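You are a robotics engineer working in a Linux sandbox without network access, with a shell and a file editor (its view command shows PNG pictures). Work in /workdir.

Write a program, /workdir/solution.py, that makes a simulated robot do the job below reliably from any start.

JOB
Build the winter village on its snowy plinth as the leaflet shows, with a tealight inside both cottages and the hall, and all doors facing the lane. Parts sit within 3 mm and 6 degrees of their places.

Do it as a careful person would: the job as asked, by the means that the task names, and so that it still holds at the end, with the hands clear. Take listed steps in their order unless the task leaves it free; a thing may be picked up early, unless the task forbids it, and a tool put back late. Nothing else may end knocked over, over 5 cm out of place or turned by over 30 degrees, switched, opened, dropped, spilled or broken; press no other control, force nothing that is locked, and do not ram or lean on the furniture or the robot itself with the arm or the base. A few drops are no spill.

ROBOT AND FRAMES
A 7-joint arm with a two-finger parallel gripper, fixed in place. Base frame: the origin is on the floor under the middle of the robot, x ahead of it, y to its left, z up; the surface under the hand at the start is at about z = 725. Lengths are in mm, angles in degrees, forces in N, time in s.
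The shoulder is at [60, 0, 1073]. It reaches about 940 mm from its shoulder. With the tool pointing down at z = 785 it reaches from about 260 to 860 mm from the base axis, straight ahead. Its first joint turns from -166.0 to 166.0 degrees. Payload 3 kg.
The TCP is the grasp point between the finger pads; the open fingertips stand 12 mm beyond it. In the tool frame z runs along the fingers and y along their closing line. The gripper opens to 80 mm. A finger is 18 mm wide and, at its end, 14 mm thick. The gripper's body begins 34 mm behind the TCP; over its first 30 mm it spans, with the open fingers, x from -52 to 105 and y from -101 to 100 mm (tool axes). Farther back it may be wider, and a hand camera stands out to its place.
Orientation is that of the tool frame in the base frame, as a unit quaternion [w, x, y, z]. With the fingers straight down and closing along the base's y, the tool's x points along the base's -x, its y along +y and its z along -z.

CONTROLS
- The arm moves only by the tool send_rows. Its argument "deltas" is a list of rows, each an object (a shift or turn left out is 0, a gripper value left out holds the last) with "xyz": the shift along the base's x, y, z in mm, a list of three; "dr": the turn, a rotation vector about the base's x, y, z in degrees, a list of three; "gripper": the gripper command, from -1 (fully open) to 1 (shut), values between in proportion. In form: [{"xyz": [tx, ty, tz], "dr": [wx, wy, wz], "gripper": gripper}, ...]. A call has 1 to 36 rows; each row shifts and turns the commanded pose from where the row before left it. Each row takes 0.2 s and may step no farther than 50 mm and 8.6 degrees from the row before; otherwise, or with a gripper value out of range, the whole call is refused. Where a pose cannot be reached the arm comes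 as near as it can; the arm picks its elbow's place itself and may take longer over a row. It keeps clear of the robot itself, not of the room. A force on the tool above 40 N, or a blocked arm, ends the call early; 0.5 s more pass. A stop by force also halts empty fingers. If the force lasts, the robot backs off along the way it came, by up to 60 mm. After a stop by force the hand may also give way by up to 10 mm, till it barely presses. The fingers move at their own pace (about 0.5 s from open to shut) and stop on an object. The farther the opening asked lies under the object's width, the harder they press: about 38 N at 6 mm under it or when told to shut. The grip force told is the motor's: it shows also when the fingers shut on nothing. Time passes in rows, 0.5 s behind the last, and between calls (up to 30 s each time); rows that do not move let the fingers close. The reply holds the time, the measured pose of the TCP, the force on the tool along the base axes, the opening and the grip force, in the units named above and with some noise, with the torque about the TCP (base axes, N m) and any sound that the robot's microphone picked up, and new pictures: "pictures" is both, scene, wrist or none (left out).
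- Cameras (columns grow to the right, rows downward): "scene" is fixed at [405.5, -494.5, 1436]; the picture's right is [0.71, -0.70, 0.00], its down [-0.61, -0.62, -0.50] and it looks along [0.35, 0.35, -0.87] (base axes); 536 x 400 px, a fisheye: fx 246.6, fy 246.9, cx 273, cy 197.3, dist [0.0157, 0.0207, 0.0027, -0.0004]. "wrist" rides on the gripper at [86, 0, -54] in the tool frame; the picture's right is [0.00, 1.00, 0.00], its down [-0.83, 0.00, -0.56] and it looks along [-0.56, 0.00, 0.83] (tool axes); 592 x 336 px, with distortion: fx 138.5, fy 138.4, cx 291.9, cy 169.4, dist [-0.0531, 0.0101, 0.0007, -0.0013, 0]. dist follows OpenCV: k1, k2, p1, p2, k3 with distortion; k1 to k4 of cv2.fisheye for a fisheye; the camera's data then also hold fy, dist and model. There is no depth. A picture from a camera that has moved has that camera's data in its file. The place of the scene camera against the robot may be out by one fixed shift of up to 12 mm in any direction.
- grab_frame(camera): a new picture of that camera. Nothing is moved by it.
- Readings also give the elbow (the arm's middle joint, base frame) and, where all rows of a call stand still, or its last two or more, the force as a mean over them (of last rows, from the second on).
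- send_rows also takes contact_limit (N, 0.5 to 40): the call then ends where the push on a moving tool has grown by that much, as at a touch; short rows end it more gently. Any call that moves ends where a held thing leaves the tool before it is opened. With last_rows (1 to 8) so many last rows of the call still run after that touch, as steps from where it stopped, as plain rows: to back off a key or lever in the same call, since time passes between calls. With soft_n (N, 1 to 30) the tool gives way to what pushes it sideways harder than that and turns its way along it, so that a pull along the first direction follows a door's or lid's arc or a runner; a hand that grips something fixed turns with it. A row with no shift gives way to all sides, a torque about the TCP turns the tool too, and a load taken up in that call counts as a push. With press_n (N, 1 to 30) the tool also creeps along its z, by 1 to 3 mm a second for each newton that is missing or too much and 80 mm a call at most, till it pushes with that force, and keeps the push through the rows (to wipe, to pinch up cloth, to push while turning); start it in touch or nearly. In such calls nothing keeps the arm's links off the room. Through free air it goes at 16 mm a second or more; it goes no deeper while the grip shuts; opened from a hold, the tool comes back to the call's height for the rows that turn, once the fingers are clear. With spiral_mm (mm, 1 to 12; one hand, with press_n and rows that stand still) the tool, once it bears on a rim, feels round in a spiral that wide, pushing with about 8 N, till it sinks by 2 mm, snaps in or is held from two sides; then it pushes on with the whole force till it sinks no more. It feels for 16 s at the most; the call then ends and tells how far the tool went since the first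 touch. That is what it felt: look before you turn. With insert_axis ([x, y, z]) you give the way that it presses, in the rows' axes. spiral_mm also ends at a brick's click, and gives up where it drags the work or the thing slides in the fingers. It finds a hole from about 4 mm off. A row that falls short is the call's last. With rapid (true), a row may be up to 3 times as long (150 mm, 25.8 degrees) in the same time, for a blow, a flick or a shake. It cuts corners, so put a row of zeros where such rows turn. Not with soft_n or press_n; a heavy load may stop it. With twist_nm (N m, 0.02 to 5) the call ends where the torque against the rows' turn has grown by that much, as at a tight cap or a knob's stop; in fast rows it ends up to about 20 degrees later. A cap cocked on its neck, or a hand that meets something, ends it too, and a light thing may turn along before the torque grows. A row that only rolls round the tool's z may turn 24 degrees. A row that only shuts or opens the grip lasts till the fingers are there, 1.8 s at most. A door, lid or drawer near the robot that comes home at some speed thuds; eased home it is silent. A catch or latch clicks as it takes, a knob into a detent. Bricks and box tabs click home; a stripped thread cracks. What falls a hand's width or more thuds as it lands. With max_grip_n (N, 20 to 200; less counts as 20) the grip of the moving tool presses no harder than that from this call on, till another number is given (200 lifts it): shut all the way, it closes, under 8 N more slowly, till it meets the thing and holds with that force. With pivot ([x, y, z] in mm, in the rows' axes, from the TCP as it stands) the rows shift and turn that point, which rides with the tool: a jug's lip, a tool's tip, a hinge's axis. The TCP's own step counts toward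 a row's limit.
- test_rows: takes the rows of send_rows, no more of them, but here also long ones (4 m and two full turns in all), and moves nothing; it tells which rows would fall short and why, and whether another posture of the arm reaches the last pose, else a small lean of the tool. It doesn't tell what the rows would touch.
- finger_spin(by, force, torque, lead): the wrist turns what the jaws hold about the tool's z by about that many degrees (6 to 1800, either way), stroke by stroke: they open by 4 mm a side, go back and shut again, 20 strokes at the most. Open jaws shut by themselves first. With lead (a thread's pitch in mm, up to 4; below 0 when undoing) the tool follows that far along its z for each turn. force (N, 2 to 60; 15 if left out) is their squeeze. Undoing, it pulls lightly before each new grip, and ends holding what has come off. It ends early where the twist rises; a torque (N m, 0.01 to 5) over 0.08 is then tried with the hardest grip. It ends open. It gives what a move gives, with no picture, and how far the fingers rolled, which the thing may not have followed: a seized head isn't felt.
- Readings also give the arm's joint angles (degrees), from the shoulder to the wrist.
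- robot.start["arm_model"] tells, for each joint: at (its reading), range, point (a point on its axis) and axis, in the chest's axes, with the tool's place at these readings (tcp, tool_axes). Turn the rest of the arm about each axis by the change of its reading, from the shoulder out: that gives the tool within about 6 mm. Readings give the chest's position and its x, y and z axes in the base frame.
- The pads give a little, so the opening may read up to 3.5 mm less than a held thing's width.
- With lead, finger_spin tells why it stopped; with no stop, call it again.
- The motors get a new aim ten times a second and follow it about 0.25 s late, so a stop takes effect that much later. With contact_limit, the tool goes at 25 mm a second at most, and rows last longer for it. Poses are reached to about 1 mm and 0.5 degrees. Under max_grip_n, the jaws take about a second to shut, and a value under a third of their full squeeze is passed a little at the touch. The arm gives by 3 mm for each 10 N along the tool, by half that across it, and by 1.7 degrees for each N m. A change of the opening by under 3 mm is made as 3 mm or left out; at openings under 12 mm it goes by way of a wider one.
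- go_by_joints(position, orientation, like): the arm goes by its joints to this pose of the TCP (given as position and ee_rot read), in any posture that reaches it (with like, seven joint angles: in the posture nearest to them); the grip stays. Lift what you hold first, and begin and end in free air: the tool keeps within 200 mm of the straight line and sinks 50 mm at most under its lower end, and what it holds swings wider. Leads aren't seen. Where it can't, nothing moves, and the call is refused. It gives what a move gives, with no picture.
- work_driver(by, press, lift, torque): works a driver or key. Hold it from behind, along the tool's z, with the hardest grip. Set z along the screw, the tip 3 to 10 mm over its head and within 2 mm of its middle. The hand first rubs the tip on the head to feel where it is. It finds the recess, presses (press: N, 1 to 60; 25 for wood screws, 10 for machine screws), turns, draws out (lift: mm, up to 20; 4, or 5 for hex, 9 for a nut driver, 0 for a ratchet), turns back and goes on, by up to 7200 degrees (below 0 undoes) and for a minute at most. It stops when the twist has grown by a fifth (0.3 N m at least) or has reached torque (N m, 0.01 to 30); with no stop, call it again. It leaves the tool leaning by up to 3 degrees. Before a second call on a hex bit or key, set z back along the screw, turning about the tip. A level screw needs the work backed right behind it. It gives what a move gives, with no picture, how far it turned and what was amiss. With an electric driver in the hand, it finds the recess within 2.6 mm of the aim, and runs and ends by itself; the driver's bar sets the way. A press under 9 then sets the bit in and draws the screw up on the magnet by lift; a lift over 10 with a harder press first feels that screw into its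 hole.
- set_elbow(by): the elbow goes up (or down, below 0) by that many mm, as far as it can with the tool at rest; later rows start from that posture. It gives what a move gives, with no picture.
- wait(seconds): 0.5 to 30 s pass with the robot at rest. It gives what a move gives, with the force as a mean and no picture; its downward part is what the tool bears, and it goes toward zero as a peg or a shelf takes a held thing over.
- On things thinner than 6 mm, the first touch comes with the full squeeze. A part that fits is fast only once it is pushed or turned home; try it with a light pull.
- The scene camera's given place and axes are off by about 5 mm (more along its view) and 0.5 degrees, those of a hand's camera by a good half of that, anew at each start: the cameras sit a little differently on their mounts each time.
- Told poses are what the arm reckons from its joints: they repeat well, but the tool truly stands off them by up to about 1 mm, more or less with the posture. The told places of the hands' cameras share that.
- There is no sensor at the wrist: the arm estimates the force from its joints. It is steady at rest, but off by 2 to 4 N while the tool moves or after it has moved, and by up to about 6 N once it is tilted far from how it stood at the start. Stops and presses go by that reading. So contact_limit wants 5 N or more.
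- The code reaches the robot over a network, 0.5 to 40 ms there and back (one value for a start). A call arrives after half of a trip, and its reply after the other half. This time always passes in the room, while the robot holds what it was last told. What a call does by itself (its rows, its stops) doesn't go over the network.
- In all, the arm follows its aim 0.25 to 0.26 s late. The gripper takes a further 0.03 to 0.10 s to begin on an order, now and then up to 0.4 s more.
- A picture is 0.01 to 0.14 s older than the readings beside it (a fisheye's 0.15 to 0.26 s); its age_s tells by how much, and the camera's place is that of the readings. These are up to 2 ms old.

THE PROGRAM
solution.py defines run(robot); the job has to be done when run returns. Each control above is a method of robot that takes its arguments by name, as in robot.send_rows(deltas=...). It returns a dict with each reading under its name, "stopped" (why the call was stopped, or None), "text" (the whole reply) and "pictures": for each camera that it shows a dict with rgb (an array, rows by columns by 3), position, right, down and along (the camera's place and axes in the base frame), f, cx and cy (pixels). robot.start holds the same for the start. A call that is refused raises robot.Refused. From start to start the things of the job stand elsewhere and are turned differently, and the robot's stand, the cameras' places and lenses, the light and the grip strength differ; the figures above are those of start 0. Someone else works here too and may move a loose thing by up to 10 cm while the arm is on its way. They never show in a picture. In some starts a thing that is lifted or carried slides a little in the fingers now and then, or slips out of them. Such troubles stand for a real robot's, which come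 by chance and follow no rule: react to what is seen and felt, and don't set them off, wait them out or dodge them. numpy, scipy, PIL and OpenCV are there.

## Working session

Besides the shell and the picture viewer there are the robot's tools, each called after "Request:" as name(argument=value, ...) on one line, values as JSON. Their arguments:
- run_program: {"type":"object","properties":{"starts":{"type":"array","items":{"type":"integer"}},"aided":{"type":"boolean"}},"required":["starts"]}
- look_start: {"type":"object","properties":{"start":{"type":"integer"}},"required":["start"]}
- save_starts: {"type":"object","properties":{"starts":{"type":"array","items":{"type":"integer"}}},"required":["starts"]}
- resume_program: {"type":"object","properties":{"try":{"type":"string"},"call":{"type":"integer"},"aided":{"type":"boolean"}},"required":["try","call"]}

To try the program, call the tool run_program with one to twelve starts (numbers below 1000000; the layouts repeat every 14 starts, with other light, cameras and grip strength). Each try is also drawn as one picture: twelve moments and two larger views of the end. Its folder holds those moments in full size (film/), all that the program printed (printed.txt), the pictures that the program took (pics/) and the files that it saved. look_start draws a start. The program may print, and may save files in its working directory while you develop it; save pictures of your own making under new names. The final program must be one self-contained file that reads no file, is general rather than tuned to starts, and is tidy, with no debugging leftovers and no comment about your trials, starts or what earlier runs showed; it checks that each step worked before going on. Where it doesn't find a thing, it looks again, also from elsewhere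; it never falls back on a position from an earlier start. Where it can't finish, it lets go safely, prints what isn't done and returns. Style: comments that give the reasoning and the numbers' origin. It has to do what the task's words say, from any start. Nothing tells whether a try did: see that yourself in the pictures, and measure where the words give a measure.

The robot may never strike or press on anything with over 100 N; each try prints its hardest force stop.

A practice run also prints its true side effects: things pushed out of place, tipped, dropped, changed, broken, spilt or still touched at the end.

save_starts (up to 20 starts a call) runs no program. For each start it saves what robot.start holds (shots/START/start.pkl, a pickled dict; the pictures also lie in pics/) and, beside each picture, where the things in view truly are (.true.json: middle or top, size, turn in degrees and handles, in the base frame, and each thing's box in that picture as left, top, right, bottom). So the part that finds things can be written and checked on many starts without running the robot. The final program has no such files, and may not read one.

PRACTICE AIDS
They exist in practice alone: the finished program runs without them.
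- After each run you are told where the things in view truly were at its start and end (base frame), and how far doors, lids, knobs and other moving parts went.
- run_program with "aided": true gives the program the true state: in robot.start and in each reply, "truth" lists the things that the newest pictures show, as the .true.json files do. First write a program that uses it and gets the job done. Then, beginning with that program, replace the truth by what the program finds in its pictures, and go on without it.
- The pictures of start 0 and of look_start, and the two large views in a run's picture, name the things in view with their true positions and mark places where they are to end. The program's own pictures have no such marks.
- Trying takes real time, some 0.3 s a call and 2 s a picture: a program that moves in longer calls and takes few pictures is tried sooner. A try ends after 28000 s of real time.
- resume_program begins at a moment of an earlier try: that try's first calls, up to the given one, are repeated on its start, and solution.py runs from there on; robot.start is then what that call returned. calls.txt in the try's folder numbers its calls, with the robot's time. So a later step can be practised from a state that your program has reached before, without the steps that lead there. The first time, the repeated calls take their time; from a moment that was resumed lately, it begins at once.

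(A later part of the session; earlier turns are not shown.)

```bash
cd /workdir && cat src/45_seek.py src/50_arm.py
```

```text
# ------------------------------------------------------------------- seeking a part in any pose

EDGE_WORTH = 6.0        # a millimetre of edge that is found counts like so many mm^2 of colour
CHANCE_EDGE = 0.25      # how well an edge that is not there fits by chance
PAINTS = ['mat', 'white', 'wood', 'black', None, *HUES]


def shade_of(table, view, paint):
    """How well each pixel has a paint. White in the shade is as grey as the mat; None is any paint."""
    if paint == 'white':
        return np.maximum(table.colour(view, 'white'), table.colour(view, 'mat') / 2)
    if paint == 'wood':
        return np.max([table.colour(view, name) for name in ('cream', 'brown')], axis=0)
    return table.colour(view, paint) if paint else np.full(view.free.shape, 0.5, np.float32)


def expect(table, view, known):
    """For each pixel: how far off the known things are, how well it has their paint, and whether they show an edge."""
    eye, rays = view.pose[:3, 3], view.camera.all_rays @ view.pose[:3, :3].T
    depths = (eye[2] - table.pose[2, 3]) / np.maximum(-rays[:, 2], 1e-3)
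    paints = np.where(table.inside(eye + depths[:, None] * rays) > 10, PAINTS.index('mat'), PAINTS.index(None))
    for thing in known:
        sight, back = thing.middle - eye, invert(thing.pose)
        near = np.flatnonzero((np.linalg.norm(np.cross(rays, sight), axis=1) < thing.shape.size)
                              & (rays @ sight > -thing.shape.size))
        line = carry(back, eye), rays[near] @ back[:3, :3].T
        for solid in thing.shape.solids:
            enter, leave = solid.span(*line)
            for hollow in thing.shape.hollows:
                first, last = hollow.span(*line)
                enter = np.where((first <= enter) & (enter < last), last, enter)
            hit = (enter < leave) & (enter < depths[near])
            depths[near[hit]], paints[near[hit]] = enter[hit], PAINTS.index(solid.colour)
    shape, lines = view.free.shape, np.zeros_like(view.free)
    ground = carry(invert(table.plinth.pose), eye + depths[:, None] * rays).reshape(*shape, 3)
    depths, paints = depths.reshape(shape), paints.reshape(shape)
    for outline, paint in [(rim, 'wood') for rim in RECESSES] + [(lane, 'white') for lane in LANES]:
        patch = np.zeros_like(lines)
        view.paint(patch, 0, carry(table.plinth.pose, outline), 1)
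        patch = (patch > 0) & (np.abs(ground[..., 2] - RECESS_FLOOR) < 8)
        paints[patch], lines[patch] = PAINTS.index(paint), 1
        depths[patch] += 15
    for thing in known:
        edges = carry(thing.pose, edges_in(view, thing, known)[:, :3])
        for pixel in view.project(edges):
            cv2.circle(lines, tuple(pixel.round().astype(int)), 1, 1, -1)
    # The doors and windows of known parts are edges too.
    lines[paints > PAINTS.index('white')] = 1
    usual = sum(shade_of(table, view, paint) * (paints == index) for index, paint in enumerate(PAINTS))
    return depths, usual, cv2.dilate(lines, np.ones((3, 3))) > 0


class Clues:
    """The colours and edges in some views that the known things do not account for, weighed for a kind of part."""

    def __init__(self, table, views, kind, known):
        self.views, self.kind = views, kind
        solids, paints = kind.shape.solids, [None, *kind.colours]
        self.spacing = np.sqrt(sum(solid.hull.area for solid in solids) / 300)
        skins = [solid.skin(self.spacing) for solid in solids]
        skin = np.vstack([np.c_[rows, np.full(len(rows), paints.index(solid.colour))] for rows, solid in zip(skins, solids)])
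        self.skin = skin[kind.shape.distance(skin[:, :3] + skin[:, 3:6]) > 0]
        edges = kind.shape.edges[kind.shape.distance(kind.shape.edges[:, :3]) > -0.1]
        self.stride = len(edges) // 400 + 1
        self.edges = edges[::self.stride]
        self.maps = []
        for view in views:
            depths, usual, lines = expect(table, view, known)
            gains = np.stack([shade_of(table, view, paint) - usual for paint in paints], -1)
            crests = {blur: np.where(lines[..., None], np.float32([CHANCE_EDGE, 0, CHANCE_EDGE]),
                                     cv2.GaussianBlur(view.crests(blur), (0, 0), 0.4 + blur / 2)) for blur in (0, 1, 2)}
            self.maps.append((depths * view.free, gains, crests))

    def terms(self, poses, blur=0):
        """For each pose, summed over the views: colour gained, area shown, area hidden, edge gained, edge shown."""
        sums = np.zeros((5, len(poses)))
        for view, (depths, gains, crests) in zip(self.views, self.maps):
            into = (invert(view.pose) @ poses).astype(np.float32)
            eyes = invert(into)[:, :3, 3]

            def facing(rows, column):
                normals = rows[:, column:column + 3]
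                return (eyes @ normals.T - (rows[:, :3] * normals).sum(axis=1)) / np.linalg.norm(eyes, axis=1)[:, None]

            def look_up(which, points):
                points = np.einsum('nij,nj->ni', into[which, :3, :3], points.astype(np.float32)) + into[which, :3, 3]
                pixels = view.camera.project(points)
                column, row = (pixels + 0.5).astype(int).clip(0, np.array(depths.shape[::-1]) - 1).T
                return pixels, (row, column), depths[row, column] - np.linalg.norm(points, axis=1)

            slant = facing(self.skin, 3)
            which, spot = np.nonzero(slant > 0)
            _, at, before = look_up(which, self.skin[spot, :3])
            area, shown = slant[which, spot] * self.spacing ** 2, before > -4
            for row, values in enumerate((gains[(*at, self.skin[spot, 6].astype(int))] * shown, shown, ~shown & (depths[at] > 0))):
                sums[row] += np.bincount(which, area * values, len(poses))
            left, right = facing(self.edges, 6), facing(self.edges, 9)
            sharp = (self.edges[:, 6:9] * self.edges[:, 9:]).sum(axis=1) < 0.85
            which, spot = np.nonzero((left * right < 0) | (sharp & (left > 0) & (not self.kind.shape.dark)))
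            pixels, at, before = look_up(which, self.edges[spot, :3])
            x, y = unit(look_up(which, self.edges[spot, :3] + self.edges[spot, 3:6])[0] - pixels).T
            found = (crests[blur][at] * np.c_[y * y, -2 * x * y, x * x]).sum(axis=1)
            length = self.stride * self.kind.shape.spacing * (before > -4)
            sums[3] += np.bincount(which, length * (found - CHANCE_EDGE), len(poses))
            sums[4] += np.bincount(which, length, len(poses))
        return sums

    def scores(self, poses, blur=0):
        """How much of the clues each pose accounts for. What it would hide behind other things counts against it."""
        colour, _, hidden, edge, _ = np.hstack([self.terms(poses[i:i + 1000], blur) for i in range(0, len(poses), 1000)])
        return colour - 0.2 * hidden + EDGE_WORTH * edge

    def colour_gain(self, pose):
        """From -1 where the pose shows just what is known, to 1 where it shows the part's colours."""
        colour, area, *_ = self.terms(pose[None])[:, 0]
        return colour / max(area, 1)

    def lying_at(self, spots, chance):
        """Random poses in which the part lies on a face of its hull, with its middle over spots."""
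        shape = self.kind.shape
        normals = Solid(shape.corners).skin(4)[:, 3:]
        downs = np.where(chance.random((len(spots), 1)) < 0.2, (0, 0, -1), chance.choice(normals, len(spots)))
        poses = np.tile(np.eye(4), (len(spots), 1, 1))
        angles = np.c_[chance.uniform(0, 2 * np.pi, len(spots)), np.arccos(-downs[:, 2].clip(-1, 1)),
                       -np.arctan2(downs[:, 1], downs[:, 0])]
        poses[:, :3, :3] = Rotation.from_euler('ZYZ', angles).as_matrix()
        poses[:, :2, 3] = spots[:, :2] - (poses[:, :3, :3] @ shape.middle)[:, :2]
        poses[:, 2, 3] = spots[:, 2] - (poses[:, 2, :3] @ shape.corners.T).min(axis=1)
        return poses

    def distinct(self, poses, scores, count):
        """The best of the poses that differ from all better ones by more than the part's symmetry."""
        order, chosen = np.argsort(-scores)[:30 * count], []
        middles = carry_all(poses, self.kind.shape.middle[None])[:, 0]
        for index in order:
            same = (np.linalg.norm(middles[chosen] - middles[index], axis=1) < 12) & (poses[chosen, :3, 2] @ poses[index, :3, 2] > 0.9)
            if self.kind.period:
                along = np.abs(poses[chosen, :3, 0] @ poses[index, :3, 0])
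                same &= (along > 0.9) | ((along < 0.43) & (self.kind.period == 90))
            if not same.any() and len(chosen) < count:
                chosen.append(index)
        return poses[chosen]

    def seek(self, spots, guess, chance):
        """The likeliest poses, the best first: many are tried over spots, and the better ones are varied ever less."""
        centre = frame(self.kind.shape.middle)
        poses = self.lying_at(spots, chance)
        best = np.argsort(-self.scores(poses, 2))[:60]
        poses = np.r_[poses[best], self.lying_at(np.repeat(spots[best], 60, axis=0) + chance.normal(0, (8, 8, 0), (3600, 3)), chance)]
        poses = np.r_[self.distinct(poses, self.scores(poses, 2), 30), [guess]]
        for size, blur, count in ((6, 2, 30), (5, 2, 30), (4, 2, 24), (3, 1, 20), (3, 1, 16), (2, 1, 12), (2, 1, 10), (1.5, 1, 8),
                                  (1, 0, 8), (1, 0, 6), (0.6, 0, 6)):
            steps = chance.normal(0, size, (60, 6)) * (1, 1, 0.6, 2.5, 2.5, 2.5)
            # Most parts lie flat, so many steps keep to the level. The first step is none.
            steps[:24, 2:5] = steps[0] = 0
            varied = np.array([nudge(pose @ centre, steps) for pose in poses]) @ invert(centre)
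            scores = self.scores(varied.reshape(-1, 4, 4), blur).reshape(len(poses), -1)
            poses = self.distinct(varied[np.arange(len(poses)), scores.argmax(axis=1)], scores.max(axis=1), count)
        return poses


# ----------------------------------------------------------------------------------------- arm

TOUCH = 6.0             # N; the force reading wanders by up to 4 while the tool moves


class Kinematics:
    """The arm's model, to tell what it reaches and to choose postures with the elbow up."""

    def __init__(self, start):
        model = start['arm_model']
        chest, axes = np.array(start['chest position']), np.array(start['chest axes'])
        self.zero = np.array(model['at'])
        self.low, self.high = np.array(model['range']).T
        self.points = chest + np.array(model['point']) @ axes
        self.axes = np.array(model['axis']) @ axes
        self.tool = frame(chest + np.array(model['tcp']) @ axes)
        self.tool[:3, :3] = Rotation.from_matrix((np.array(model['tool_axes']) @ axes).T).as_matrix()
        self.shoulder = self.points[0]

    def forward(self, joints):
        """The TCP's pose, and a point and the direction of each joint's axis."""
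        turns = Rotation.from_rotvec(self.axes * np.radians(joints - self.zero)[:, None]).as_matrix()
        moved, points, axes = np.eye(4), [], []
        for turn, point, axis in zip(turns, self.points, self.axes):
            points.append(carry(moved, point))
            axes.append(moved[:3, :3] @ axis)
            moved[:3, 3] += moved[:3, :3] @ (point - turn @ point)
            moved[:3, :3] = moved[:3, :3] @ turn
        return moved @ self.tool, np.array(points), np.array(axes)

    def azimuth(self, point):
        return np.degrees(np.arctan2(point[1] - self.shoulder[1], point[0] - self.shoulder[0]))

    def posture(self, pose, care=0.5):
        """Joint angles for a pose, inside their ranges by care times their reserve; None if there are none."""
        azimuth, middle = self.azimuth(pose[:3, 3]), (self.low[6] + self.high[6]) / 2
        joints = np.array([azimuth, 30, 0, 115, 0, 35, middle + wrap(azimuth - yaw_of(pose) - middle)])
        step = np.ones(7)
        for _ in range(30):
            tool, points, axes = self.forward(joints)
            # 300 mm of shift weigh as much as a radian of turn.
            miss = step_between(tool, pose) * np.repeat([1 / 300, np.pi / 180], 3)
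            if np.abs(miss).max() < 0.002 and abs(step[2]) < 0.5:
                # Under 40 degrees at the elbow the arm is as good as stretched.
                return joints if joints[3] > 20 + 20 * care else None
            rates = np.vstack([np.cross(axes, tool[:3, 3] - points).T / 300, axes.T])
            inverse = rates.T @ np.linalg.inv(rates @ rates.T + 1e-3 * np.eye(6))
            # The spare freedom draws the third joint towards zero, where the elbow is highest.
            pull = -0.3 * np.radians(joints) * (np.arange(7) == 2)
            step = np.degrees(inverse @ (miss - rates @ pull) + pull)
            joints = np.clip(joints + step * min(1, 25 / (np.abs(step).max() + 1e-9)),
                             self.low + care * JOINT_RESERVE, self.high - care * JOINT_RESERVE)
        return None


class Setback(Exception):
    """An attempt went wrong; the message tells how."""


class Arm:
    """Moves, grips and takes pictures."""

    def __init__(self, robot):
        self.robot, self.reply = robot, robot.start
        self.kinematics, self.camera = Kinematics(robot.start), Camera(robot.start)
        self.aim = self.pose        # the commanded pose, from which rows count
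        self.grasp = None           # the opening at which the fingers hold a part

    @property
    def pose(self):
        return told_pose(self.reply)

    @property
    def gap(self):
        return self.reply['finger_gap']

    def note(self, reply, aim):
        """Takes in the reply to a call that was to end at aim; tells whether it did."""
        self.reply = reply
        arrived = not reply['stopped'] and 'out of reach' not in reply['text']
        # Friction keeps the tool within these bounds of its aim, so rounding cannot add up.
        bounds = np.repeat([0.7, 0.4], 3) * arrived
        self.aim = nudge(self.pose, step_between(self.pose, aim).clip(-bounds, bounds))
        # Pads give by up to 3.5 mm; on a thin wall half its width has to do.
        if self.grasp and self.gap < self.grasp - min(4, self.grasp / 2):
            self.grasp = self.gap if self.gap > 2 else None     # it may still hang on by a thinner piece
            raise Setback('it slipped in the fingers')
        return arrived

    def send(self, rows, **options):
        """Runs rows until one is stopped or falls short; tells whether all of them ran."""
        for first in range(0, len(rows), 36):
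            batch, aim = rows[first:first + 36], self.aim
            for row in batch:
                aim = nudge(aim, np.r_[row.get('xyz', (0, 0, 0)), row.get('dr', (0, 0, 0))])
            if not self.note(self.robot.send_rows(deltas=batch, **options), aim):
                return False
        return True

    def rows_along(self, poses, pace=45.0):
        """Rows through poses, each of at most pace mm and 8.4 degrees."""
        rows, last = [], self.aim
        for pose in poses:
            step = step_between(last, pose)
            count = int(max(np.linalg.norm(step[:3]) / pace, np.linalg.norm(step[3:]) / 8.4)) + 1
            rows += [{'xyz': list(step[:3] / count), 'dr': list(step[3:] / count)}] * count
            last = pose
        return rows

    def move(self, *poses, pace=45.0, **options):
        """Goes through poses in free air."""
        if not self.send(self.rows_along(poses, pace), **options):
            raise Setback('the hand met something' if self.reply['stopped'] else 'a pose is out of reach')

    def lower(self, pose):
        """Goes gently towards a pose till the hand, or what it holds, touches something."""
        self.send(self.rows_along([pose], pace=2.5), contact_limit=TOUCH)

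    def swing(self, pose, joints):
        """Goes to a pose by the joints, in the posture nearest to those given; tells whether there is such a way."""
        try:
            reply = self.robot.go_by_joints(position=list(pose[:3, 3]), like=list(joints),
                                            orientation=list(np.roll(Rotation.from_matrix(pose[:3, :3]).as_quat(), 1)))
        except self.robot.Refused:
            return False
        if not self.note(reply, pose):
            raise Setback('the arm met something')
        return True

    def raise_elbow(self):
        """Goes back to the usual posture. The tool sways on the way, but only by some 3 mm in steps this small."""
        now, usual = np.array(self.reply['joint angles']), self.kinematics.posture(self.aim)
        if usual is not None:
            for joints in np.linspace(now, usual, int(np.abs(usual - now).max() / 15) + 2)[1:]:
                self.swing(self.aim, joints)

    def follow(self, route):
        """Goes along a route in free air, stretch by stretch."""
        # A pose that stands twice makes a still row, in which the lagging arm turns the corner.
        route = [route[0], *route]
        for stretch in np.array_split(route, len(route) // 16 + 1):
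            arrived = self.send(self.rows_along(stretch))
            if self.reply['stopped']:
                raise Setback('the hand met something')
            # Rows let the elbow drift aside till joints run out.
            if not arrived or abs(self.reply['joint angles'][2]) > 20:
                self.raise_elbow()
            if not arrived:
                raise Setback('a pose is out of reach')

    def open(self, gap):
        self.grasp = None
        self.send([{'gripper': float(np.clip(1 - 2 * gap / FULL_GAP, -1, 1))}])

    def shut(self, width):
        """Takes hold of something that is so wide."""
        # Under a limit, though it is above their squeeze, the jaws close slowly. A stop by force halts them.
        if not self.send([{'gripper': 1.0}], max_grip_n=60) or self.reply['finger_force'] < 10:
            raise Setback('the fingers met something as they shut')
        if not max(width - 4.5, width / 2) < self.gap < width + 2:
            raise Setback(f'the fingers stop at {self.gap:.0f} mm, not at {width}')
        self.grasp = self.gap

    def look(self):
        """A picture at rest: the still row outlasts the picture's age."""
        self.send([{}], pictures='wrist')
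        return View(self.camera, self.reply)
```

```bash
cd /workdir && cat src/60_plan.py src/65_hold.py
```

```text
# --------------------------------------------------------------------------------------- grips

LEANS = (0, 12, -12, 24, -24, 35, -35, 45, -45)
PAD = np.array([[x, 0, z] for x in np.arange(-8.5, 9) for z in np.arange(-9.5, 12)])    # a point per mm^2
TIPS = rectangle(18, 0, 12)
SLIDE = 6.0             # a grip should outlast the part's sliding down by so much
FALLEN = 25.0           # from this tilt on, a part is stood up before it is carried to its seat
ENTRY = 30.0            # the hand goes so far along its fingers onto a part that does not stand

# A way to hold a part, with all the poses of the tool on it that the part's symmetry makes alike.
# rest is the part's pose over a spot on the table where the grip can set it down.
Grip = collections.namedtuple('Grip', 'merit width poses rest', defaults=[np.eye(4)])


def opening(width):
    """Wide enough for the errors of a close look, without reaching far towards the neighbours."""
    return min(width + 12, FULL_GAP)


def release(width):
    """Enough to let go of a part. The jaws get to an opening under 12 only by way of a wider one."""
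    return float(np.clip(width + 6, 13, FULL_GAP))


def hand_at(tool, gap):
    return [Thing(fingers(round(gap)), tool), Thing(HAND_BODY, tool)]


def entry_to(tool, part):
    """The pose from which the hand goes onto a part; it comes down to that pose from above."""
    return backed(tool, ENTRY if tilt_of(part.pose) > 5 else 0)


def firmness(faces, lean, spots):
    """How well pads with this lean hold the faces (up to 1), for spots of the TCP; x runs along the faces."""
    x, _, z = np.moveaxis(carry(tool_frame(lean=lean), PAD) + spots[:, None], -1, 0)
    # A turned part is touched along a line, which the pads' give widens to a few millimetres.
    touch, after = ((np.abs(x) <= max(faces.run, 3)) & (height >= faces.bottom) & (height <= faces.top)
                    for height in (z, z + SLIDE))
    middle = (x * touch).sum(axis=1) / np.maximum(touch.sum(axis=1), 1)
    merit = (np.sqrt(touch.mean(axis=1)) + np.sqrt(after.mean(axis=1))) / 2
    merit -= np.abs(middle) / 80 + np.abs(middle - spots[:, 0]) / 60
    return np.where(touch.sum(axis=1) >= 30, merit, 0)


def awkwardness(faces):
    """A wide grip leaves the open fingers little room, and one off the middle lets the part sag."""
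    return 0.3 * (faces.width > 70) + abs(faces.aside) / 120


def fits_on(kind, tool, width):
    """Whether the hand, at this pose on a part or a little deeper, touches it with nothing but the pads' faces."""
    part = Thing(kind, frame())
    return (Thing(HAND_BODY, tool).gap_to(part, 5) > 4
            and all(hand_at(backed(tool, way), width + 4)[0].gap_to(part, 2) > 1.5 for way in (0, -3)))


@functools.cache
def grips(kind):
    """The ways to hold a kind of part so that it can be set into its seat, the best first."""
    found, repeat = [], 360 if kind.front else kind.period or 15
    for faces, lean in itertools.product(kind.faces, LEANS):
        shifts = (0, -0.6 * faces.run, 0.6 * faces.run) if faces.run > 15 else (0, -4, 4)
        heights = np.arange(kind.tips[0], kind.tips[1] + 0.5)[::-1] - carry(tool_frame(lean=lean), TIPS)[:, 2].min()
        for first, shift in itertools.product([yaw for yaw in faces.yaws if yaw < faces.yaws[0] + repeat], shifts):
            spots, options = np.array([[shift, faces.aside, height] for height in heights]), []
            for merit, spot in zip(firmness(faces, lean, spots), spots):
                # A lower grip has less room round it, so it is kept only if it holds better.
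                tool = tool_frame(spot, 0, lean)
                if (merit > (options[-1][0] + 0.005 if options else 0.2)
                        and fits_on(kind, frame(yaw=first) @ tool, faces.width)):
                    options.append((merit, tool))
            for merit, tool in options[::-4]:
                poses = [frame(yaw=yaw) @ tool for yaw in range(first, first + 360, repeat)]
                # A leaning hand strains the wrist.
                found.append(Grip(merit - abs(lean) / 120 - awkwardness(faces), faces.width, poses))
    return sorted(found, key=lambda grip: -grip.merit)


def on_the_mat(kind, pose):
    """The pose, shifted so that the part rests on the origin."""
    part = Thing(kind, pose)
    return nudge(pose, -np.r_[part.middle[:2], part.bottom])


def resting(kind, tool, lean, width):
    """The pose nearest to upright in which a part can be set down with the hand clear of the table.

    tool is the hand's pose on the part, lean its lean there.
    """
    for leaning in np.clip(lean, -48, 45) * np.linspace(1, 0, 12):
        rest = on_the_mat(kind, nudge(frame(), np.r_[0, 0, 0, (lean - leaning) * tool[:3, 1]]))
        pads, body = hand_at(rest @ tool, opening(width))
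        if pads.bottom > 2 and body.bottom > 7:
            break
    return rest


def toppled(kind, rest):
    """The tilt at which a part ends if it is let go in a pose, and given a push of 8 degrees the wrong way."""
    up, tilts = rest[2, :3], np.radians(np.arange(181))
    ups = np.outer(np.cos(tilts), (0, 0, 1)) + np.outer(np.sin(tilts), unit(up * (1, 1, 0) + (1e-6, 0, 0)))
    heights = ((kind.centroid - kind.shape.corners) @ ups.T).max(axis=0)
    tilt = min(round(tilt_of(rest)) + 8, 179)
    way = 1 if heights[tilt + 1] < heights[tilt] else -1
    while 0 <= tilt + way <= 180 and heights[tilt + way] < heights[tilt]:
        tilt += way
    return tilt


def fallen_grips(part):
    """The ways to take a fallen part with the closing line level, each with the hand's lean on the part."""
    for faces in part.kind.faces:
        spots = np.array([[x, faces.aside, z] for x in np.arange(-faces.run - 9, faces.run + 10, 2.0)
                          for z in np.arange(faces.bottom - 9, faces.top + 10, 2.0)])
        for yaw, lean in itertools.product(faces.yaws, LEANS):
            side = part.pose @ frame(yaw=yaw)
            if abs(side[2, 1]) > (0.5 if part.kind.period else 0.135):
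                continue
            lean = wrap(lean + np.degrees(np.arctan2(-side[2, 0], side[2, 2])))
            tips = carry(side, spots)[:, 2] + hand_at(side @ tool_frame(lean=lean), opening(faces.width))[0].bottom
            merits = firmness(faces, lean, spots) * (tips - side[2, 3] > part.bottom + 1.8)
            # Of equally firm spots, the one nearer to the part's top leaves the hand more room.
            best = np.argsort(-merits - spots[:, 2] / 500)
            tools = ((merits[i], frame(yaw=yaw) @ tool_frame(spots[i], 0, lean)) for i in best[merits[best] > 0.1][:150])
            clear = ((merit, tool) for merit, tool in tools
                     if all(fits_on(part.kind, backed(tool, way), faces.width) for way in (0, 10, 20, ENTRY)))
            for merit, tool in itertools.islice(clear, 0, 12, 4):
                yield Grip(merit - awkwardness(faces), faces.width, [tool]), lean


def righting_grips(part):
    """The ways to turn a fallen part about the closing line so that it comes to rest nearer to upright."""
    found = []
    for grip, lean in fallen_grips(part):
        rest = resting(part.kind, grip.poses[0], lean, grip.width)
        end = toppled(part.kind, rest)
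        if end < tilt_of(part.pose) - 20:
            found.append(grip._replace(merit=grip.merit - (end + abs(tilt_of(rest) - end)) / 100, rest=rest))
    return sorted(found, key=lambda grip: -grip.merit)


def shifting_grips(part):
    """The ways to take a part elsewhere: upright if it about stands, else as it lies."""
    if tilt_of(part.pose) <= FALLEN:
        return grips(part.kind)
    found = [grip._replace(merit=grip.merit - (180 - tilt_of(part.pose @ grip.poses[0])) / 120,
                           rest=on_the_mat(part.kind, part.pose)) for grip, _ in fallen_grips(part)]
    return sorted(found, key=lambda grip: -grip.merit)


# ------------------------------------------------------------------------------------ planning

ROOM_WORTH = 0.6        # what ample room for the hand is worth against a full grip
SIDE_ROOM, HEADROOM = 14.0, 15.0    # beside and over things on the way; rows cut corners by half of that
STRIDE = 25.0           # between the poses of a route, which the side room bridges

# The tool's pose on the part, and the part's pose on its seat (or, set aside, in the base frame).
Plan = collections.namedtuple('Plan', 'merit width grip turn')


class Relief:
    """How high things stand over each point of the table, widened by the room that is kept beside them."""

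    CELL, CELLS = 4.0, 600

    def __init__(self, table, things, floor):
        self.into = invert(table.pose)
        heights = np.full((self.CELLS, self.CELLS), floor, np.float32)
        for thing in things:
            points = carry(thing.pose, thing.shape.cloud(5))
            np.maximum.at(heights, self.cells(points), points[:, 2])
        width = 2 * round(SIDE_ROOM / self.CELL) + 1
        self.heights = cv2.dilate(heights, cv2.getStructuringElement(cv2.MORPH_ELLIPSE, (width, width)))
        places = (np.arange(self.CELLS) - self.CELLS // 2) * self.CELL
        # Behind the mat stands the wall. What stands on the next table is unknown, so it is given a wide berth.
        self.heights[np.abs(places) > table.size[0] / 2 + 100] = floor + 100
        self.heights[:, places > table.size[1] / 2 - 10] = 5000

    def cells(self, points):
        cells = (points @ self.into[:2, :3].T + self.into[:2, 3]) / self.CELL + self.CELLS // 2
        return tuple(np.moveaxis(cells.astype(int).clip(0, self.CELLS - 1), -1, 0))

    def under(self, points):
        return self.heights[self.cells(points)]


class Planner:
    """Chooses grips and ways that keep the hand off everything on and behind the table."""

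    def __init__(self, table, kinematics):
        self.table, self.kinematics = table, kinematics
        # The tool's yaw against the arm's plane when the last joint is in the middle of its range.
        self.untwisted = -(kinematics.low[6] + kinematics.high[6]) / 2
        # The mat's far edge, where the wall stands, is found to about 10 mm.
        wall = Shape([(None, box(3000, 100, -100, 1500, y=table.size[1] / 2 + 40))], spacing=500)
        top = Shape([(None, box(3000, 3000, -100, 0))], spacing=500)
        self.bounds = [Thing(wall, table.pose), Thing(top, table.pose)]

    def room(self, tool, gap, things, care=1.0):
        """How freely the hand stands: 1 with ample room, 0 or less where it might touch.

        care scales what counts as ample.
        """
        room = 1.0
        for piece, least, more in zip(hand_at(tool, gap), (1.5, 4), (5.5 * care, 12 * care)):
            for thing in (*things, *self.bounds):
                distance = piece.gap_to(thing, least + more)
                if least < distance < least + more:
                    # Heights are known better than places, so less is needed underneath.
                    distance = max(distance, Thing(piece.shape, raised(piece.pose, more)).gap_to(thing, least + more))
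                room = min(room, (distance - least) / more)
                if room <= 0:
                    return room
        return room

    def reaches(self, tool, care=1.0):
        """Whether the arm gets to a pose with its forearm clear of the leaflet."""
        joints = self.kinematics.posture(tool, care)
        if joints is None:
            return False
        points = self.kinematics.forward(joints)[1]
        forearm = np.linspace(points[3], points[5], 8)
        # The links are some 130 mm thick.
        return all(thing.shape.distance(carry(invert(thing.pose), forearm)).min() > 65 + 10 * care
                   for thing in self.table.leaflet)

    def twist(self, tool):
        """About how far the last joint is from the middle of its range."""
        return wrap(yaw_of(tool) - self.kinematics.azimuth(tool[:3, 3]) - self.untwisted)

    def best_pose(self, part, grip, gap, things, care, dislike):
        """Of a grip's poses on a part, the best that the arm reaches, after what it lacks; or None."""
        rated = []
        for pose in grip.poses:
            tool = part.pose @ pose
            room = self.room(tool, gap, things, care)
            if room > 0 and tilt_of(part.pose) > 5:
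                room = min(room, self.room(entry_to(tool, part), gap, things, care))
            if room > 0:
                rated.append((ROOM_WORTH * (1 - room) + 0.05 * (self.twist(tool) / 150) ** 2 + dislike(tool), pose))
        for lack, pose in sorted(rated, key=lambda entry: entry[0]):
            tool = part.pose @ pose
            if self.reaches(tool) and all(self.reaches(raised(entry_to(tool, part), height)) for height in (65, 130)):
                return lack, pose
        return None

    def picking(self, part, grip, things, failed):
        def dislike(tool):
            steps = [step_between(tool, pose) for pose in failed]
            return 0.3 * sum(np.linalg.norm(step * np.repeat([1, 0.5], 3)) < 10 for step in steps)

        return self.best_pose(part, grip, opening(grip.width), things, 1.0, dislike)

    def placing(self, part, grip, things):
        def dislike(tool):
            # Facing the plinth's middle, the camera sees the most of it.
            return 0.04 * (1 + tool[:2, 0] @ unit(self.table.plinth.middle - tool[:3, 3])[:2])

        # What is built is known more closely than what is loose.
        return self.best_pose(part, grip, release(grip.width), things, 0.3, dislike)

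    def plan(self, part, seat, things, failed=()):
        """The best grip that both takes a part and sets it on its seat, unlike the poses that failed."""
        others, best = [thing for thing in things if thing is not part], None
        for grip in grips(part.kind):
            if best and grip.merit < best.merit + 0.05:
                break
            place = self.placing(Thing(part.kind, seat), grip, others)
            if place and not (best and grip.merit - place[0] <= best.merit):
                pick = self.picking(part, grip, others, failed)
                if pick and not (best and grip.merit - place[0] - pick[0] <= best.merit):
                    best = Plan(grip.merit - place[0] - pick[0], grip.width, pick[1], place[1] @ invert(pick[1]))
        return best

    def free_spots(self, near, things):
        """Places on the mat with room round them, within easy reach and off its edges, the best first."""
        points = grid(self.table.pose, *self.table.size, 10)
        taken = Relief(self.table, things, 0).under(points) > 0
        room = np.minimum(10 * cv2.distanceTransform((~taken).astype(np.uint8), cv2.DIST_L2, 5), 100)
        radius = np.linalg.norm(points[..., :2] - self.kinematics.shoulder[:2], axis=2)
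        merit = room - np.linalg.norm(points - near, axis=2) / 10 - (np.abs(radius - 530) - 130).clip(0) / 2
        merit -= (110 - self.table.inside(points)).clip(0)
        spots = []
        for index in np.argsort(-merit, axis=None):
            point = points.reshape(-1, 3)[index]
            if room.flat[index] > 25 and all(np.linalg.norm(point - spot) > 50 for spot in spots) and len(spots) < 10:
                spots.append(point)
        return spots

    def rests(self, kind, grip, tool, things):
        """Poses on the mat in which a part can be set down that is held with a grip, now at tool."""
        for spot in self.free_spots(tool[:3, 3], things):
            for turn in (0, 45, -45, 90, -90, 135, -135, 180):
                yaw = yaw_of(tool) + turn - yaw_of(grip.rest @ grip.poses[0])
                part = Thing(kind, frame(spot, yaw) @ grip.rest)
                if all(part.gap_to(thing, 15) >= 15 for thing in things):
                    place = self.best_pose(part, grip, opening(grip.width), things, 1.0, lambda _: 0)
                    if place and place[0] < 0.2:
                        yield part.pose

    def plan_aside(self, part, choices, things, failed=(), suits=lambda pose: True):
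        """A plan that takes a part by one of the grips in choices to a free spot, in a pose that suits."""
        others, picks = [thing for thing in things if thing is not part], []
        for grip in choices:
            if len(picks) >= 3 and grip.merit < max(picks, key=lambda entry: entry[0])[0]:
                break
            if pick := self.picking(part, grip, others, failed):
                picks.append((grip.merit - pick[0], grip._replace(poses=[pick[1]])))
        for merit, grip in sorted(picks, key=lambda entry: -entry[0])[:6]:
            for pose in itertools.islice(self.rests(part.kind, grip, part.pose @ grip.poses[0], others), 24):
                if suits(pose):
                    return Plan(merit, grip.width, grip.poses[0], pose)
        return None

    def ways(self, start, goal):
        """Level ways from start to goal, straight or by one point, and with the hand's turn timed variously.

        Each is a list of stops that hold x, y, the twist, and the tool's tilt as a rotation vector.
        """
        first, last = (np.r_[tool[:2, 3], self.twist(tool), Rotation.from_matrix(
            (frame(yaw=-yaw_of(tool)) @ tool @ tool_frame())[:3, :3]).as_rotvec(True)] for tool in (start, goal))
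        yield [first, last]
        low, high = sorted(self.kinematics.azimuth(tool[:3, 3]) for tool in (start, goal))
        points = [carry(frame(self.kinematics.shoulder, azimuth), [radius, 0, 0])[:2]
                  for radius in range(340, 781, 70) for azimuth in np.arange(low - 12, high + 20, 4000 / radius)]
        for point in [first[:2], last[:2], *points]:
            before, after = np.linalg.norm(point - first[:2]) + 1, np.linalg.norm(point - last[:2]) + 1
            even = before / (before + after)
            for shares in ((even,), (0, 1), (0,), (1,)):
                stops = [np.r_[point, first[2:] + share * (last - first)[2:]] for share in shares]
                yield [first, *stops, last]
                if np.abs([first[3:], last[3:]]).max() > 15 and shares[0] == 0:
                    # A leaning tool cannot be turned all round everywhere.
                    yield [first, *(stop * (1, 1, 1, 0, 0, 0) for stop in stops), last]

    def route(self, start, goal, gap, things, floor, load=None):
        """Poses from over start to over goal that keep the hand over floor and off things; or None.

        A load (given in the tool's frame) goes as low and as far from the table's edges as can be,
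        so that it comes to no harm if it slips.
        """
        relief = Relief(self.table, things, floor)
        cloud = np.vstack([HAND_BODY.cloud(16), fingers(round(gap)).cloud(7)]
                          + ([carry(load.pose, load.shape.cloud(7))] if load else []))

        def sampled(stops):
            rows = [stops[0]]
            for first, last in zip(stops, stops[1:]):
                count = int(max(np.linalg.norm((last - first)[:2]) / STRIDE, np.linalg.norm((last - first)[2:]) / 7)) + 1
                rows += list(np.linspace(first, last, count + 1)[1:])
            return np.array(rows)

        def rated(rows):
            yaws = rows[:, 2] + self.kinematics.azimuth(rows.T) + self.untwisted
            poses = np.tile(np.eye(4), (len(rows), 1, 1))
            poses[:, :3, :3] = (Rotation.from_euler('z', yaws[:, None], True)
                                * Rotation.from_rotvec(rows[:, 3:], True)).as_matrix() @ tool_frame()[:3, :3]
            poses[:, :2, 3] = rows[:, :2]
            points = carry_all(poses, cloud)
            needs = np.pad((relief.under(points) - points[..., 2]).max(axis=1) + HEADROOM, 1, 'edge')
            least = np.linspace(start[2, 3], goal[2, 3], len(rows))
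            least[1:-1] *= load is None
            poses[:, 2, 3] = heights = np.max([needs[:-2], needs[1:-1], needs[2:], least], axis=0)
            costs = 1 + np.abs(np.diff(heights, prepend=start[2, 3])) / 45
            if load:
                corners = carry_all(poses, load.corners)
                falls = corners[..., 2].min(axis=1) - floor
                costs *= (1 + falls / 20) * (1 + 6 * ramp(self.table.inside(corners.mean(axis=1)) - falls / 2, 60, 0))
            return costs.sum() + abs(heights[-1] - goal[2, 3]) / 45, poses

        def is_possible(poses):
            return poses[:, 2, 3].max() < 1200 and all(self.reaches(pose, 0.5) for pose in poses[::-2])

        # No way costs less than its number of rows, so the best one so far bounds the search.
        waiting, best, bound = [], None, np.inf
        ways = sorted((sampled(stops) for stops in self.ways(start, goal)), key=len)
        for number, rows in enumerate(ways):
            if len(rows) * (1.7 if load else 1) < bound:
                waiting.append(rated(rows))
            if number % 40 == 0 or number == len(ways) - 1:
                for cost, poses in sorted(waiting, key=lambda entry: entry[0]):
                    if cost < bound and is_possible(poses):
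                        best, bound = list(poses), cost
                waiting = []
        return best


class Hold:
    """A part in the hand. The lines on it, as they looked when the fingers had shut, tell if it slides."""

    def __init__(self, part, view, width):
        self.part, self.width = part, width
        self.shape = part.shape     # all that the part may cover
        # The pads have centred the part; measuring it all the same cancels the camera's own error.
        fit(part, [view], [0.01, 0.7, 0.01, 0.01, 0.01, 0.01], reaches=(2, 1.3), axes=view.tool[:3, :3])
        self.pose = self.first = invert(view.tool) @ part.pose
        # White on snow, a tealight shows fewer.
        self.least_edges = 0.3 if part.kind is TEALIGHT else 0.45
        eye = carry(invert(part.pose), view.pose[:3, 3])
        skin = np.vstack([solid.skin(0.8) for solid in part.shape.solids])
        # A little outside the surface, the spots take in the outline as well.
        spots = (skin[:, :3] + 0.8 * skin[:, 3:])[(unit(eye - skin[:, :3]) * skin[:, 3:]).sum(axis=1) > -0.1]
        spots = spots[~part.shape.hides(spots, eye, 0) & view.shows(carry(part.pose, spots))]
        pixels = view.project(carry(part.pose, spots))
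        lines = sample(view.crests(0), pixels)
        chosen = np.unique((pixels * 1.5).round(), axis=0, return_index=True)[1]
        chosen = chosen[lines[chosen, 0] + lines[chosen, 2] > 0.6]
        chosen = chosen[::len(chosen) // 400 + 1]
        self.spots, self.lines = spots[chosen], lines[chosen] * (1, 2, 1)

    @property
    def is_known(self):
        return self.shape is self.part.shape

    def load(self, tool):
        """What has to be kept clear on the way, in the tool's frame; tool tells which way is down."""
        return Thing(self.shape, invert(tool) @ raised(tool @ self.pose, -self.part.kind.sag))

    def doubt(self):
        """From now on allows for the part's having swung between the pads, and slid down to their tips."""
        corners = carry(self.pose, self.part.shape.cloud(10))
        lowest = corners + (0, 0, 12 - corners[:, 2].min())
        swept = [carry(frame(pitch=pitch), corners) for pitch in range(-90, 91, 30)]
        self.shape = Shape([(None, carry(invert(self.pose), np.vstack([lowest, *swept])))], spacing=10)

    def follow(self, view):
        """Notes how the part has slid and pitched between the pads."""
        if len(self.spots) < 20 or not self.is_known:
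            return
        down, ahead, pitch = np.array(list(itertools.product(
            np.arange(-1, 18.1, 0.5), np.arange(-2, 2.1, 1), np.arange(-18, 18.1, 1.5)))).T
        closing = view.tool[:3, 1]
        steps = np.c_[np.outer(down, (0, 0, -1)) + np.outer(ahead, np.cross(closing, (0, 0, 1))),
                      np.outer(pitch, closing)]
        poses = np.r_[[view.tool @ self.pose], nudge(view.tool, steps) @ self.first]
        lines = sample(view.crests(0), view.project(carry_all(poses, self.spots)))
        fits = (lines * self.lines).sum(axis=2).mean(axis=1)
        # The background differs from the first picture's, so a slide has to fit clearly better.
        doubts = 0.02 + 0.004 * np.abs(down) + 0.02 * np.abs(ahead) + 0.1 * ramp(np.abs(pitch), 0, 4.5)
        best = np.argmax(fits - np.r_[0, doubts])
        # Lines that have stayed in place mostly fit by over 0.3. Else, about half of the edges have to be found.
        trial = Thing(self.part.kind, poses[best])
        if (best or fits[best] < 0.3) and fit(trial, [view], [1] * 6, reaches=(4, 3, 2, 1.3)) < self.least_edges:
            raise Setback('it has turned in the fingers')
        self.part.pose, self.pose = poses[best], invert(view.tool) @ poses[best]
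```

```bash
cd /workdir && cat src/70_scene.py
```

```text
# ---------------------------------------------------------------------------- keeping an eye on

SURE_EDGES = 0.6        # of a part's edges, 0.4 to 0.9 are found where it is, and up to 0.5 where it is not
DOOR_SHOWS = 0.45       # about halfway between a plain wall's sign and a front's
FOUND = 0.55            # a found part makes 0.7 to 1.3; the best of many wrong poses up to 0.5
SWEEP_TURNS = (0, 60, -25)      # of the hand, so that each sweep sees the table from other sides
OVERHEAD = 325.0        # the TCP's height over the table from which it clears the leaflet


class Scene:
    """Keeps track of where everything is, and takes the hand round it."""

    def __init__(self, arm):
        self.arm = arm
        self.table = self.plinth = self.planner = self.hold = None
        self.loose, self.built = [], {}
        self.lost = []          # parts that have left their last known pose
        self.strayed = set()    # parts that were found again, and may be upside down
        self.sightings = {}     # for each loose part, views of it since it last moved
        self.sweeps = collections.defaultdict(lambda: iter(SWEEP_TURNS))    # those left for each kind
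        self.chance = np.random.default_rng(0)

    @property
    def things(self):
        return [self.plinth, *self.table.leaflet, *self.built.values(), *self.loose]

    def others(self, part):
        return [thing for thing in self.things if thing is not part]

    @property
    def level(self):
        return self.plinth.pose[2, 3]

    @property
    def unknown_height(self):
        """How high a part may stand that is not accounted for."""
        return max([0] + [PLINTH_TOP + 2 * kind.shape.size for kind in self.missing()])

    @property
    def floor(self):
        """Loose parts may be moved, so the empty hand keeps over the tallest of them wherever it stands."""
        return self.level + max(40, self.unknown_height, *(part.shape.high[2] for part in self.loose))

    def seat(self, step):
        if step.on:
            support = self.built[step.on]
            return raised(support.pose, support.shape.high[2] - step.kind.depth)
        return self.plinth.pose @ frame([step.x, step.y, PLINTH_TOP - step.kind.depth])

    def add(self, part, views=()):
        self.loose.append(part)
        self.sightings[part] = list(views)

    def remove(self, part):
        self.loose = [other for other in self.loose if other is not part]
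        self.built = {name: other for name, other in self.built.items() if other is not part}
        self.sightings.pop(part, None)

    def lose(self, part):
        """Notes that a part has to be found again, like all that was built on it."""
        above = [self.built[step.name] for step in STEPS if self.built.get(step.on) is part and step.name in self.built]
        self.remove(part)
        self.lost.append(part)
        for other in above:
            self.lose(other)

    def hover(self, tool, part):
        """The pose straight over tool in which the hand stands clear above a part and all loose ones."""
        lowest = min(piece.bottom for piece in hand_at(tool, FULL_GAP))
        return raised(tool, max(max(part.top, self.floor) + HEADROOM + 5 - lowest, 0))

    def travel(self, goal):
        """Takes the hand and what it holds to goal; tells whether there is a way."""
        load = self.hold and self.hold.load(goal)
        floor = self.level + self.unknown_height if load else self.floor
        route = self.planner.route(self.arm.aim, goal, self.arm.gap, self.things, floor, load)
        if route:
            self.arm.follow(route)
            self.arm.move(goal)
        return bool(route)

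    def look(self):
        view = self.arm.look()
        for part in self.loose:
            if part.distance_to(view.tool[:3, 3]) < 200:
                self.sightings[part] = self.sightings[part][-19:] + [view]
        return view

    def look_from(self, poses):
        """A list with the view from the first of poses that the hand gets to; empty if there is none."""
        for pose in poses:
            if self.planner.room(pose, self.arm.gap, self.things) > 0.9 and self.planner.reaches(pose) and self.travel(pose):
                return [self.look()]
        return []

    def look_round(self, point, twists=(-125, -40, 40, 125)):
        """Views of a place from several sides, from as near as is safe."""
        kinematics, views = self.arm.kinematics, []
        azimuth, radius = kinematics.azimuth(point), np.linalg.norm((point - kinematics.shoulder)[:2])
        for twist in sorted(twists, key=lambda twist: twist * np.sign(-self.planner.twist(self.arm.aim))):
            # Where the place is out of reach, the hand stays nearer to the middle of the arm's range.
            views += self.look_from(
                tool_frame(carry(frame([*kinematics.shoulder[:2], self.floor], azimuth),
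                                 [radius + np.clip(550 - radius, -pull, pull), 0, height]),
                           azimuth + twist + self.planner.untwisted)
                for pull in (0, 50, 100, 170, 250) for height in (40, 80, 120, 160))
        return views

    def sweep(self, turn=0):
        """Views of all that the arm reaches: one pass near the robot, one farther out. turn varies them."""
        arm, views = self.arm, []
        if not self.planner or not self.travel(tool_frame([500, 0, TABLE + OVERHEAD], 0)):
            arm.move(raised(arm.aim, TABLE + OVERHEAD - arm.aim[2, 3]))
        stops = [(azimuth, 450, turn - 80) for azimuth in range(85, -66, -30)]
        stops += [(azimuth, 600, turn + 90) for azimuth in range(-45, 96, 28)]
        for azimuth, radius, twist in stops:
            place = carry(frame(arm.kinematics.shoulder, azimuth), [radius, 0, 0])
            pose = tool_frame([*place[:2], TABLE + OVERHEAD], azimuth + twist)
            joints = arm.kinematics.posture(pose)
            if joints is not None and arm.swing(pose, joints):
                views.append(arm.look())
        return views

    def survey(self, turn):
        """Finds the plinth, the mat, the leaflet and the parts, and calibrates the camera on the way."""
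        self.planner, self.loose = None, []
        views = self.sweep(turn)
        self.plinth = Thing(PLINTH, find_plinth(views, TABLE))
        if fit(self.plinth, views, [8, 8, 1, 0.01, 0.01, 3], reaches=(5, 4, 3, 2, 1.3, 1.3), calibrate=True) < 0.5:
            raise Setback('the plinth is not to be seen')
        self.table = Table(self.plinth, views, self.arm.kinematics.shoulder)
        self.table.measure(views)
        if self.table.find_leaflet(views) < 0.2:
            raise Setback('the leaflet is not to be seen')
        self.planner = Planner(self.table, self.arm.kinematics)
        self.take_stock([step.kind for step in STEPS], views)
        # Only close views from several sides and leans tell the camera's place from the plinth's.
        for side, twist, lean in ((-1, 170, 0), (-1, 90, -25), (0, 0, -35), (1, -80, -25), (1, -80, 15)):
            spot = carry(frame(self.plinth.pose[:3, 3], yaw_of(self.table.pose)), [110 * side, 0, 160])
            views += self.look_from([tool_frame(spot, self.arm.kinematics.azimuth(spot) + twist, lean)])
        fit(self.plinth, views, [2, 2, 2, 0.01, 0.01, 1], reaches=(3, 2, 1.3, 1.3, 1.3), calibrate=True)
        self.table.pose[2, 3] = self.level
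        self.planner = Planner(self.table, self.arm.kinematics)
        for part in self.loose:
            part.pose[2, 3] = self.level
            self.table.merit(part, views, self.things)
        self.take_stock(self.missing(), views)

    def missing(self):
        """The kinds of the parts that are neither built, nor held, nor known to lie somewhere."""
        known = collections.Counter(thing.kind for thing in self.things + ([self.hold.part] if self.hold else []))
        return list((collections.Counter(step.kind for step in STEPS) - known).elements())

    def take_stock(self, kinds, views):
        """Seeks parts that stand on the mat."""
        for part in self.table.find_parts(kinds, views, self.things):
            self.add(part, views)

    def review(self, views):
        """Counts as lost those parts that the views would show if they were still in their place."""
        for part in [*self.built.values(), *self.loose]:
            others = self.others(part)
            shown = [view for view in views if np.linalg.norm(part.middle - view.pose[:3, 3]) < 300
                     and in_sight(view, part, others) > 0.5]
            if not shown or part in self.lost:
                continue
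            trial = Thing(part.kind, part.pose)
            edges = fit(trial, shown, freedom(part, 3, 4), others, reaches=(4, 3, 2, 1.3))
            # With half of the colour's gain added, a part makes over 0.4 and an empty place under 0.15.
            if edges < SURE_EDGES and edges + Clues(self.table, shown, part.kind, others).colour_gain(trial.pose) / 2 < 0.27:
                self.lose(part)
            elif edges > 0.5 and trial.distance_to(part.middle) > 3 and part in self.loose:
                part.pose = trial.pose

    def seek(self, lost, views, spots):
        """A lost part in the pose that best accounts for the views, and the share of its edges that they show."""
        spots = spots[self.table.inside(spots) > 0]
        spots[:, 2] = self.level + 1
        spots[:, 2] += PLINTH_TOP * (self.plinth.shape.distance(carry(invert(self.plinth.pose), spots)) < 0) - 1
        clues = Clues(self.table, views, lost.kind, self.things)
        parts = [Thing(lost.kind, pose) for pose in clues.seek(spots, lost.pose, self.chance)]
        shares = np.array([fit(part, views, [2, 2, 2, 4, 4, 4], self.things) for part in parts])
        best = np.argmax(shares * clues.scores(np.array([part.pose for part in parts])))
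        return parts[best], shares[best] + clues.colour_gain(parts[best].pose) / 2

    def settle(self, part, before, views):
        """Picks the likeliest of a found part's look-alikes, and sets it on its level if it stands."""
        def likelihood(other):
            sign = part.kind.front and door_sign(other, views, self.things) or 0
            return 30 * max(sign - DOOR_SHOWS, 0) + np.trace(other.pose[:3, :3].T @ before.pose[:3, :3])

        part.pose = max(look_alikes(part, upside_down=True), key=likelihood).pose
        if not part.kind.period:
            x, y, _ = part.pose[:3, 2]
            part.pose = frame(part.pose[:3, 3], np.degrees(np.arctan2(y, x)), tilt_of(part.pose))
        levels = [self.level + height for height in (0, WELL_FLOOR, RECESS_FLOOR, PLINTH_TOP)]
        levels += [self.seat(step)[2, 3] for step in STEPS if step.kind is part.kind and step.on in self.built]
        level = min(levels, key=lambda level: abs(level - part.pose[2, 3]))
        if tilt_of(part.pose) < 5 and abs(level - part.pose[2, 3]) < 2.5:
            part.pose = frame([*part.middle[:2], level], yaw_of(part.pose))
            fit(part, views, upright(part.kind, 2, 3), self.things)

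    def find_near(self, lost):
        """Looks round the place of a lost part; tells whether it was found."""
        self.arm.open(FULL_GAP)
        hint = lost
        for _ in range(3):
            point, views = hint.middle, self.look_round(hint.middle)
            if not views:
                break
            # What fell may have knocked other parts over.
            self.review(views)
            # A part is moved by 100 mm at most, and seldom bounces farther.
            hint, merit = self.seek(hint, views, point + self.chance.normal(0, 70, (6000, 3)))
            seen = sum(in_sight(view, hint, self.things) > 0.5 for view in views)
            if merit > FOUND and seen >= 2 and hint.distance_to(point) < 100:
                self.settle(hint, lost, views)
                self.add(hint, views)
                self.strayed.add(hint)
                return True
            # What shows only at the edge of the views is looked at from nearer.
            if merit < FOUND / 2 or hint.distance_to(point) < 40:
                break
        return False

    def search(self):
        """Seeks the lost parts round where they were, the largest first."""
        while self.lost:
            lost = max(self.lost, key=lambda part: part.shape.size)
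            self.find_near(lost)
            self.lost.remove(lost)

    def search_table(self, lost):
        """Seeks a part round a place and then on the whole table, each time from other sides."""
        turn = next(self.sweeps[lost.kind], None)
        if turn is None:
            return False
        if self.find_near(lost):
            return True
        spots = grid(self.table.pose, *self.table.size, 6).reshape(-1, 3)
        return self.find_near(self.seek(lost, self.sweep(turn), spots)[0])

    def find_door(self, part):
        """Turns the pose of a part that stands to where its door is; tells whether it saw enough for that."""
        poses = look_alikes(part, upside_down=part in self.strayed)
        for _ in range(5):
            signs = {pose: door_sign(pose, self.sightings[part], self.others(part)) for pose in poses}
            least = max(DOOR_SHOWS, *((sign or 0) - 0.3 for sign in signs.values()))
            doors = [pose for pose in poses if (signs[pose] or 0) > least]
            unseen = [pose for pose in poses if signs[pose] is None]
            if len(doors) == 1:
                break
            views = self.look_from(
                frame([*part.middle[:2], part.top], yaw_of(pose.pose) + aside)
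                @ tool_frame([0, part.shape.low[1] - back, 50], 90, lean)
                for aside in (0, 35, -35) for back, lean in ((50, 0), (0, 0), (-40, 25)) for pose in doors or unseen)
            if not views:
                # Where only one wall cannot be looked at, the door has to be there.
                doors = doors or unseen
                break
            self.review(views)
            if self.lost:
                raise Setback('parts have been moved')
        if len(doors) == 1:
            part.pose = doors[0].pose
        return len(doors) == 1

    def register(self, view, part):
        """The correction that takes the built things to where a view has them, as the arm stands now."""
        seen = Thing(PLINTH, self.plinth.pose)
        if fit(seen, [view], [2, 2, 0.8, 0.1, 0.1, 0.4], self.others(self.plinth) + [part], reaches=(4, 2.5, 1.5, 1.3)) < 0.3:
            self.follow_plinth([view])
            raise Setback('the plinth was not where it had been')
        return seen.pose @ invert(self.plinth.pose)

    def follow_plinth(self, views):
        """Finds the plinth anew from higher up, and moves what is built on it along."""
        for _ in range(2):
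            self.arm.send(self.arm.rows_along([raised(self.arm.aim, 60)]))
            views = views + [self.arm.look()]
        pose = find_plinth(views, self.level)
        # Houses hide the recesses that tell its front from its back, and nobody turns it round.
        turn = 180 * (abs(wrap(yaw_of(pose) - yaw_of(self.plinth.pose))) > 90)
        trials = [Thing(PLINTH, start) for start in (self.plinth.pose, pose @ frame(yaw=turn))]
        shares = [fit(trial, views, upright(PLINTH, 8, 3), reaches=(5, 4, 3, 2, 1.3)) for trial in trials]
        if max(shares) > 0.25:
            shift = trials[np.argmax(shares)].pose @ invert(self.plinth.pose)
            for thing in (self.plinth, *self.built.values()):
                thing.pose = shift @ thing.pose
```

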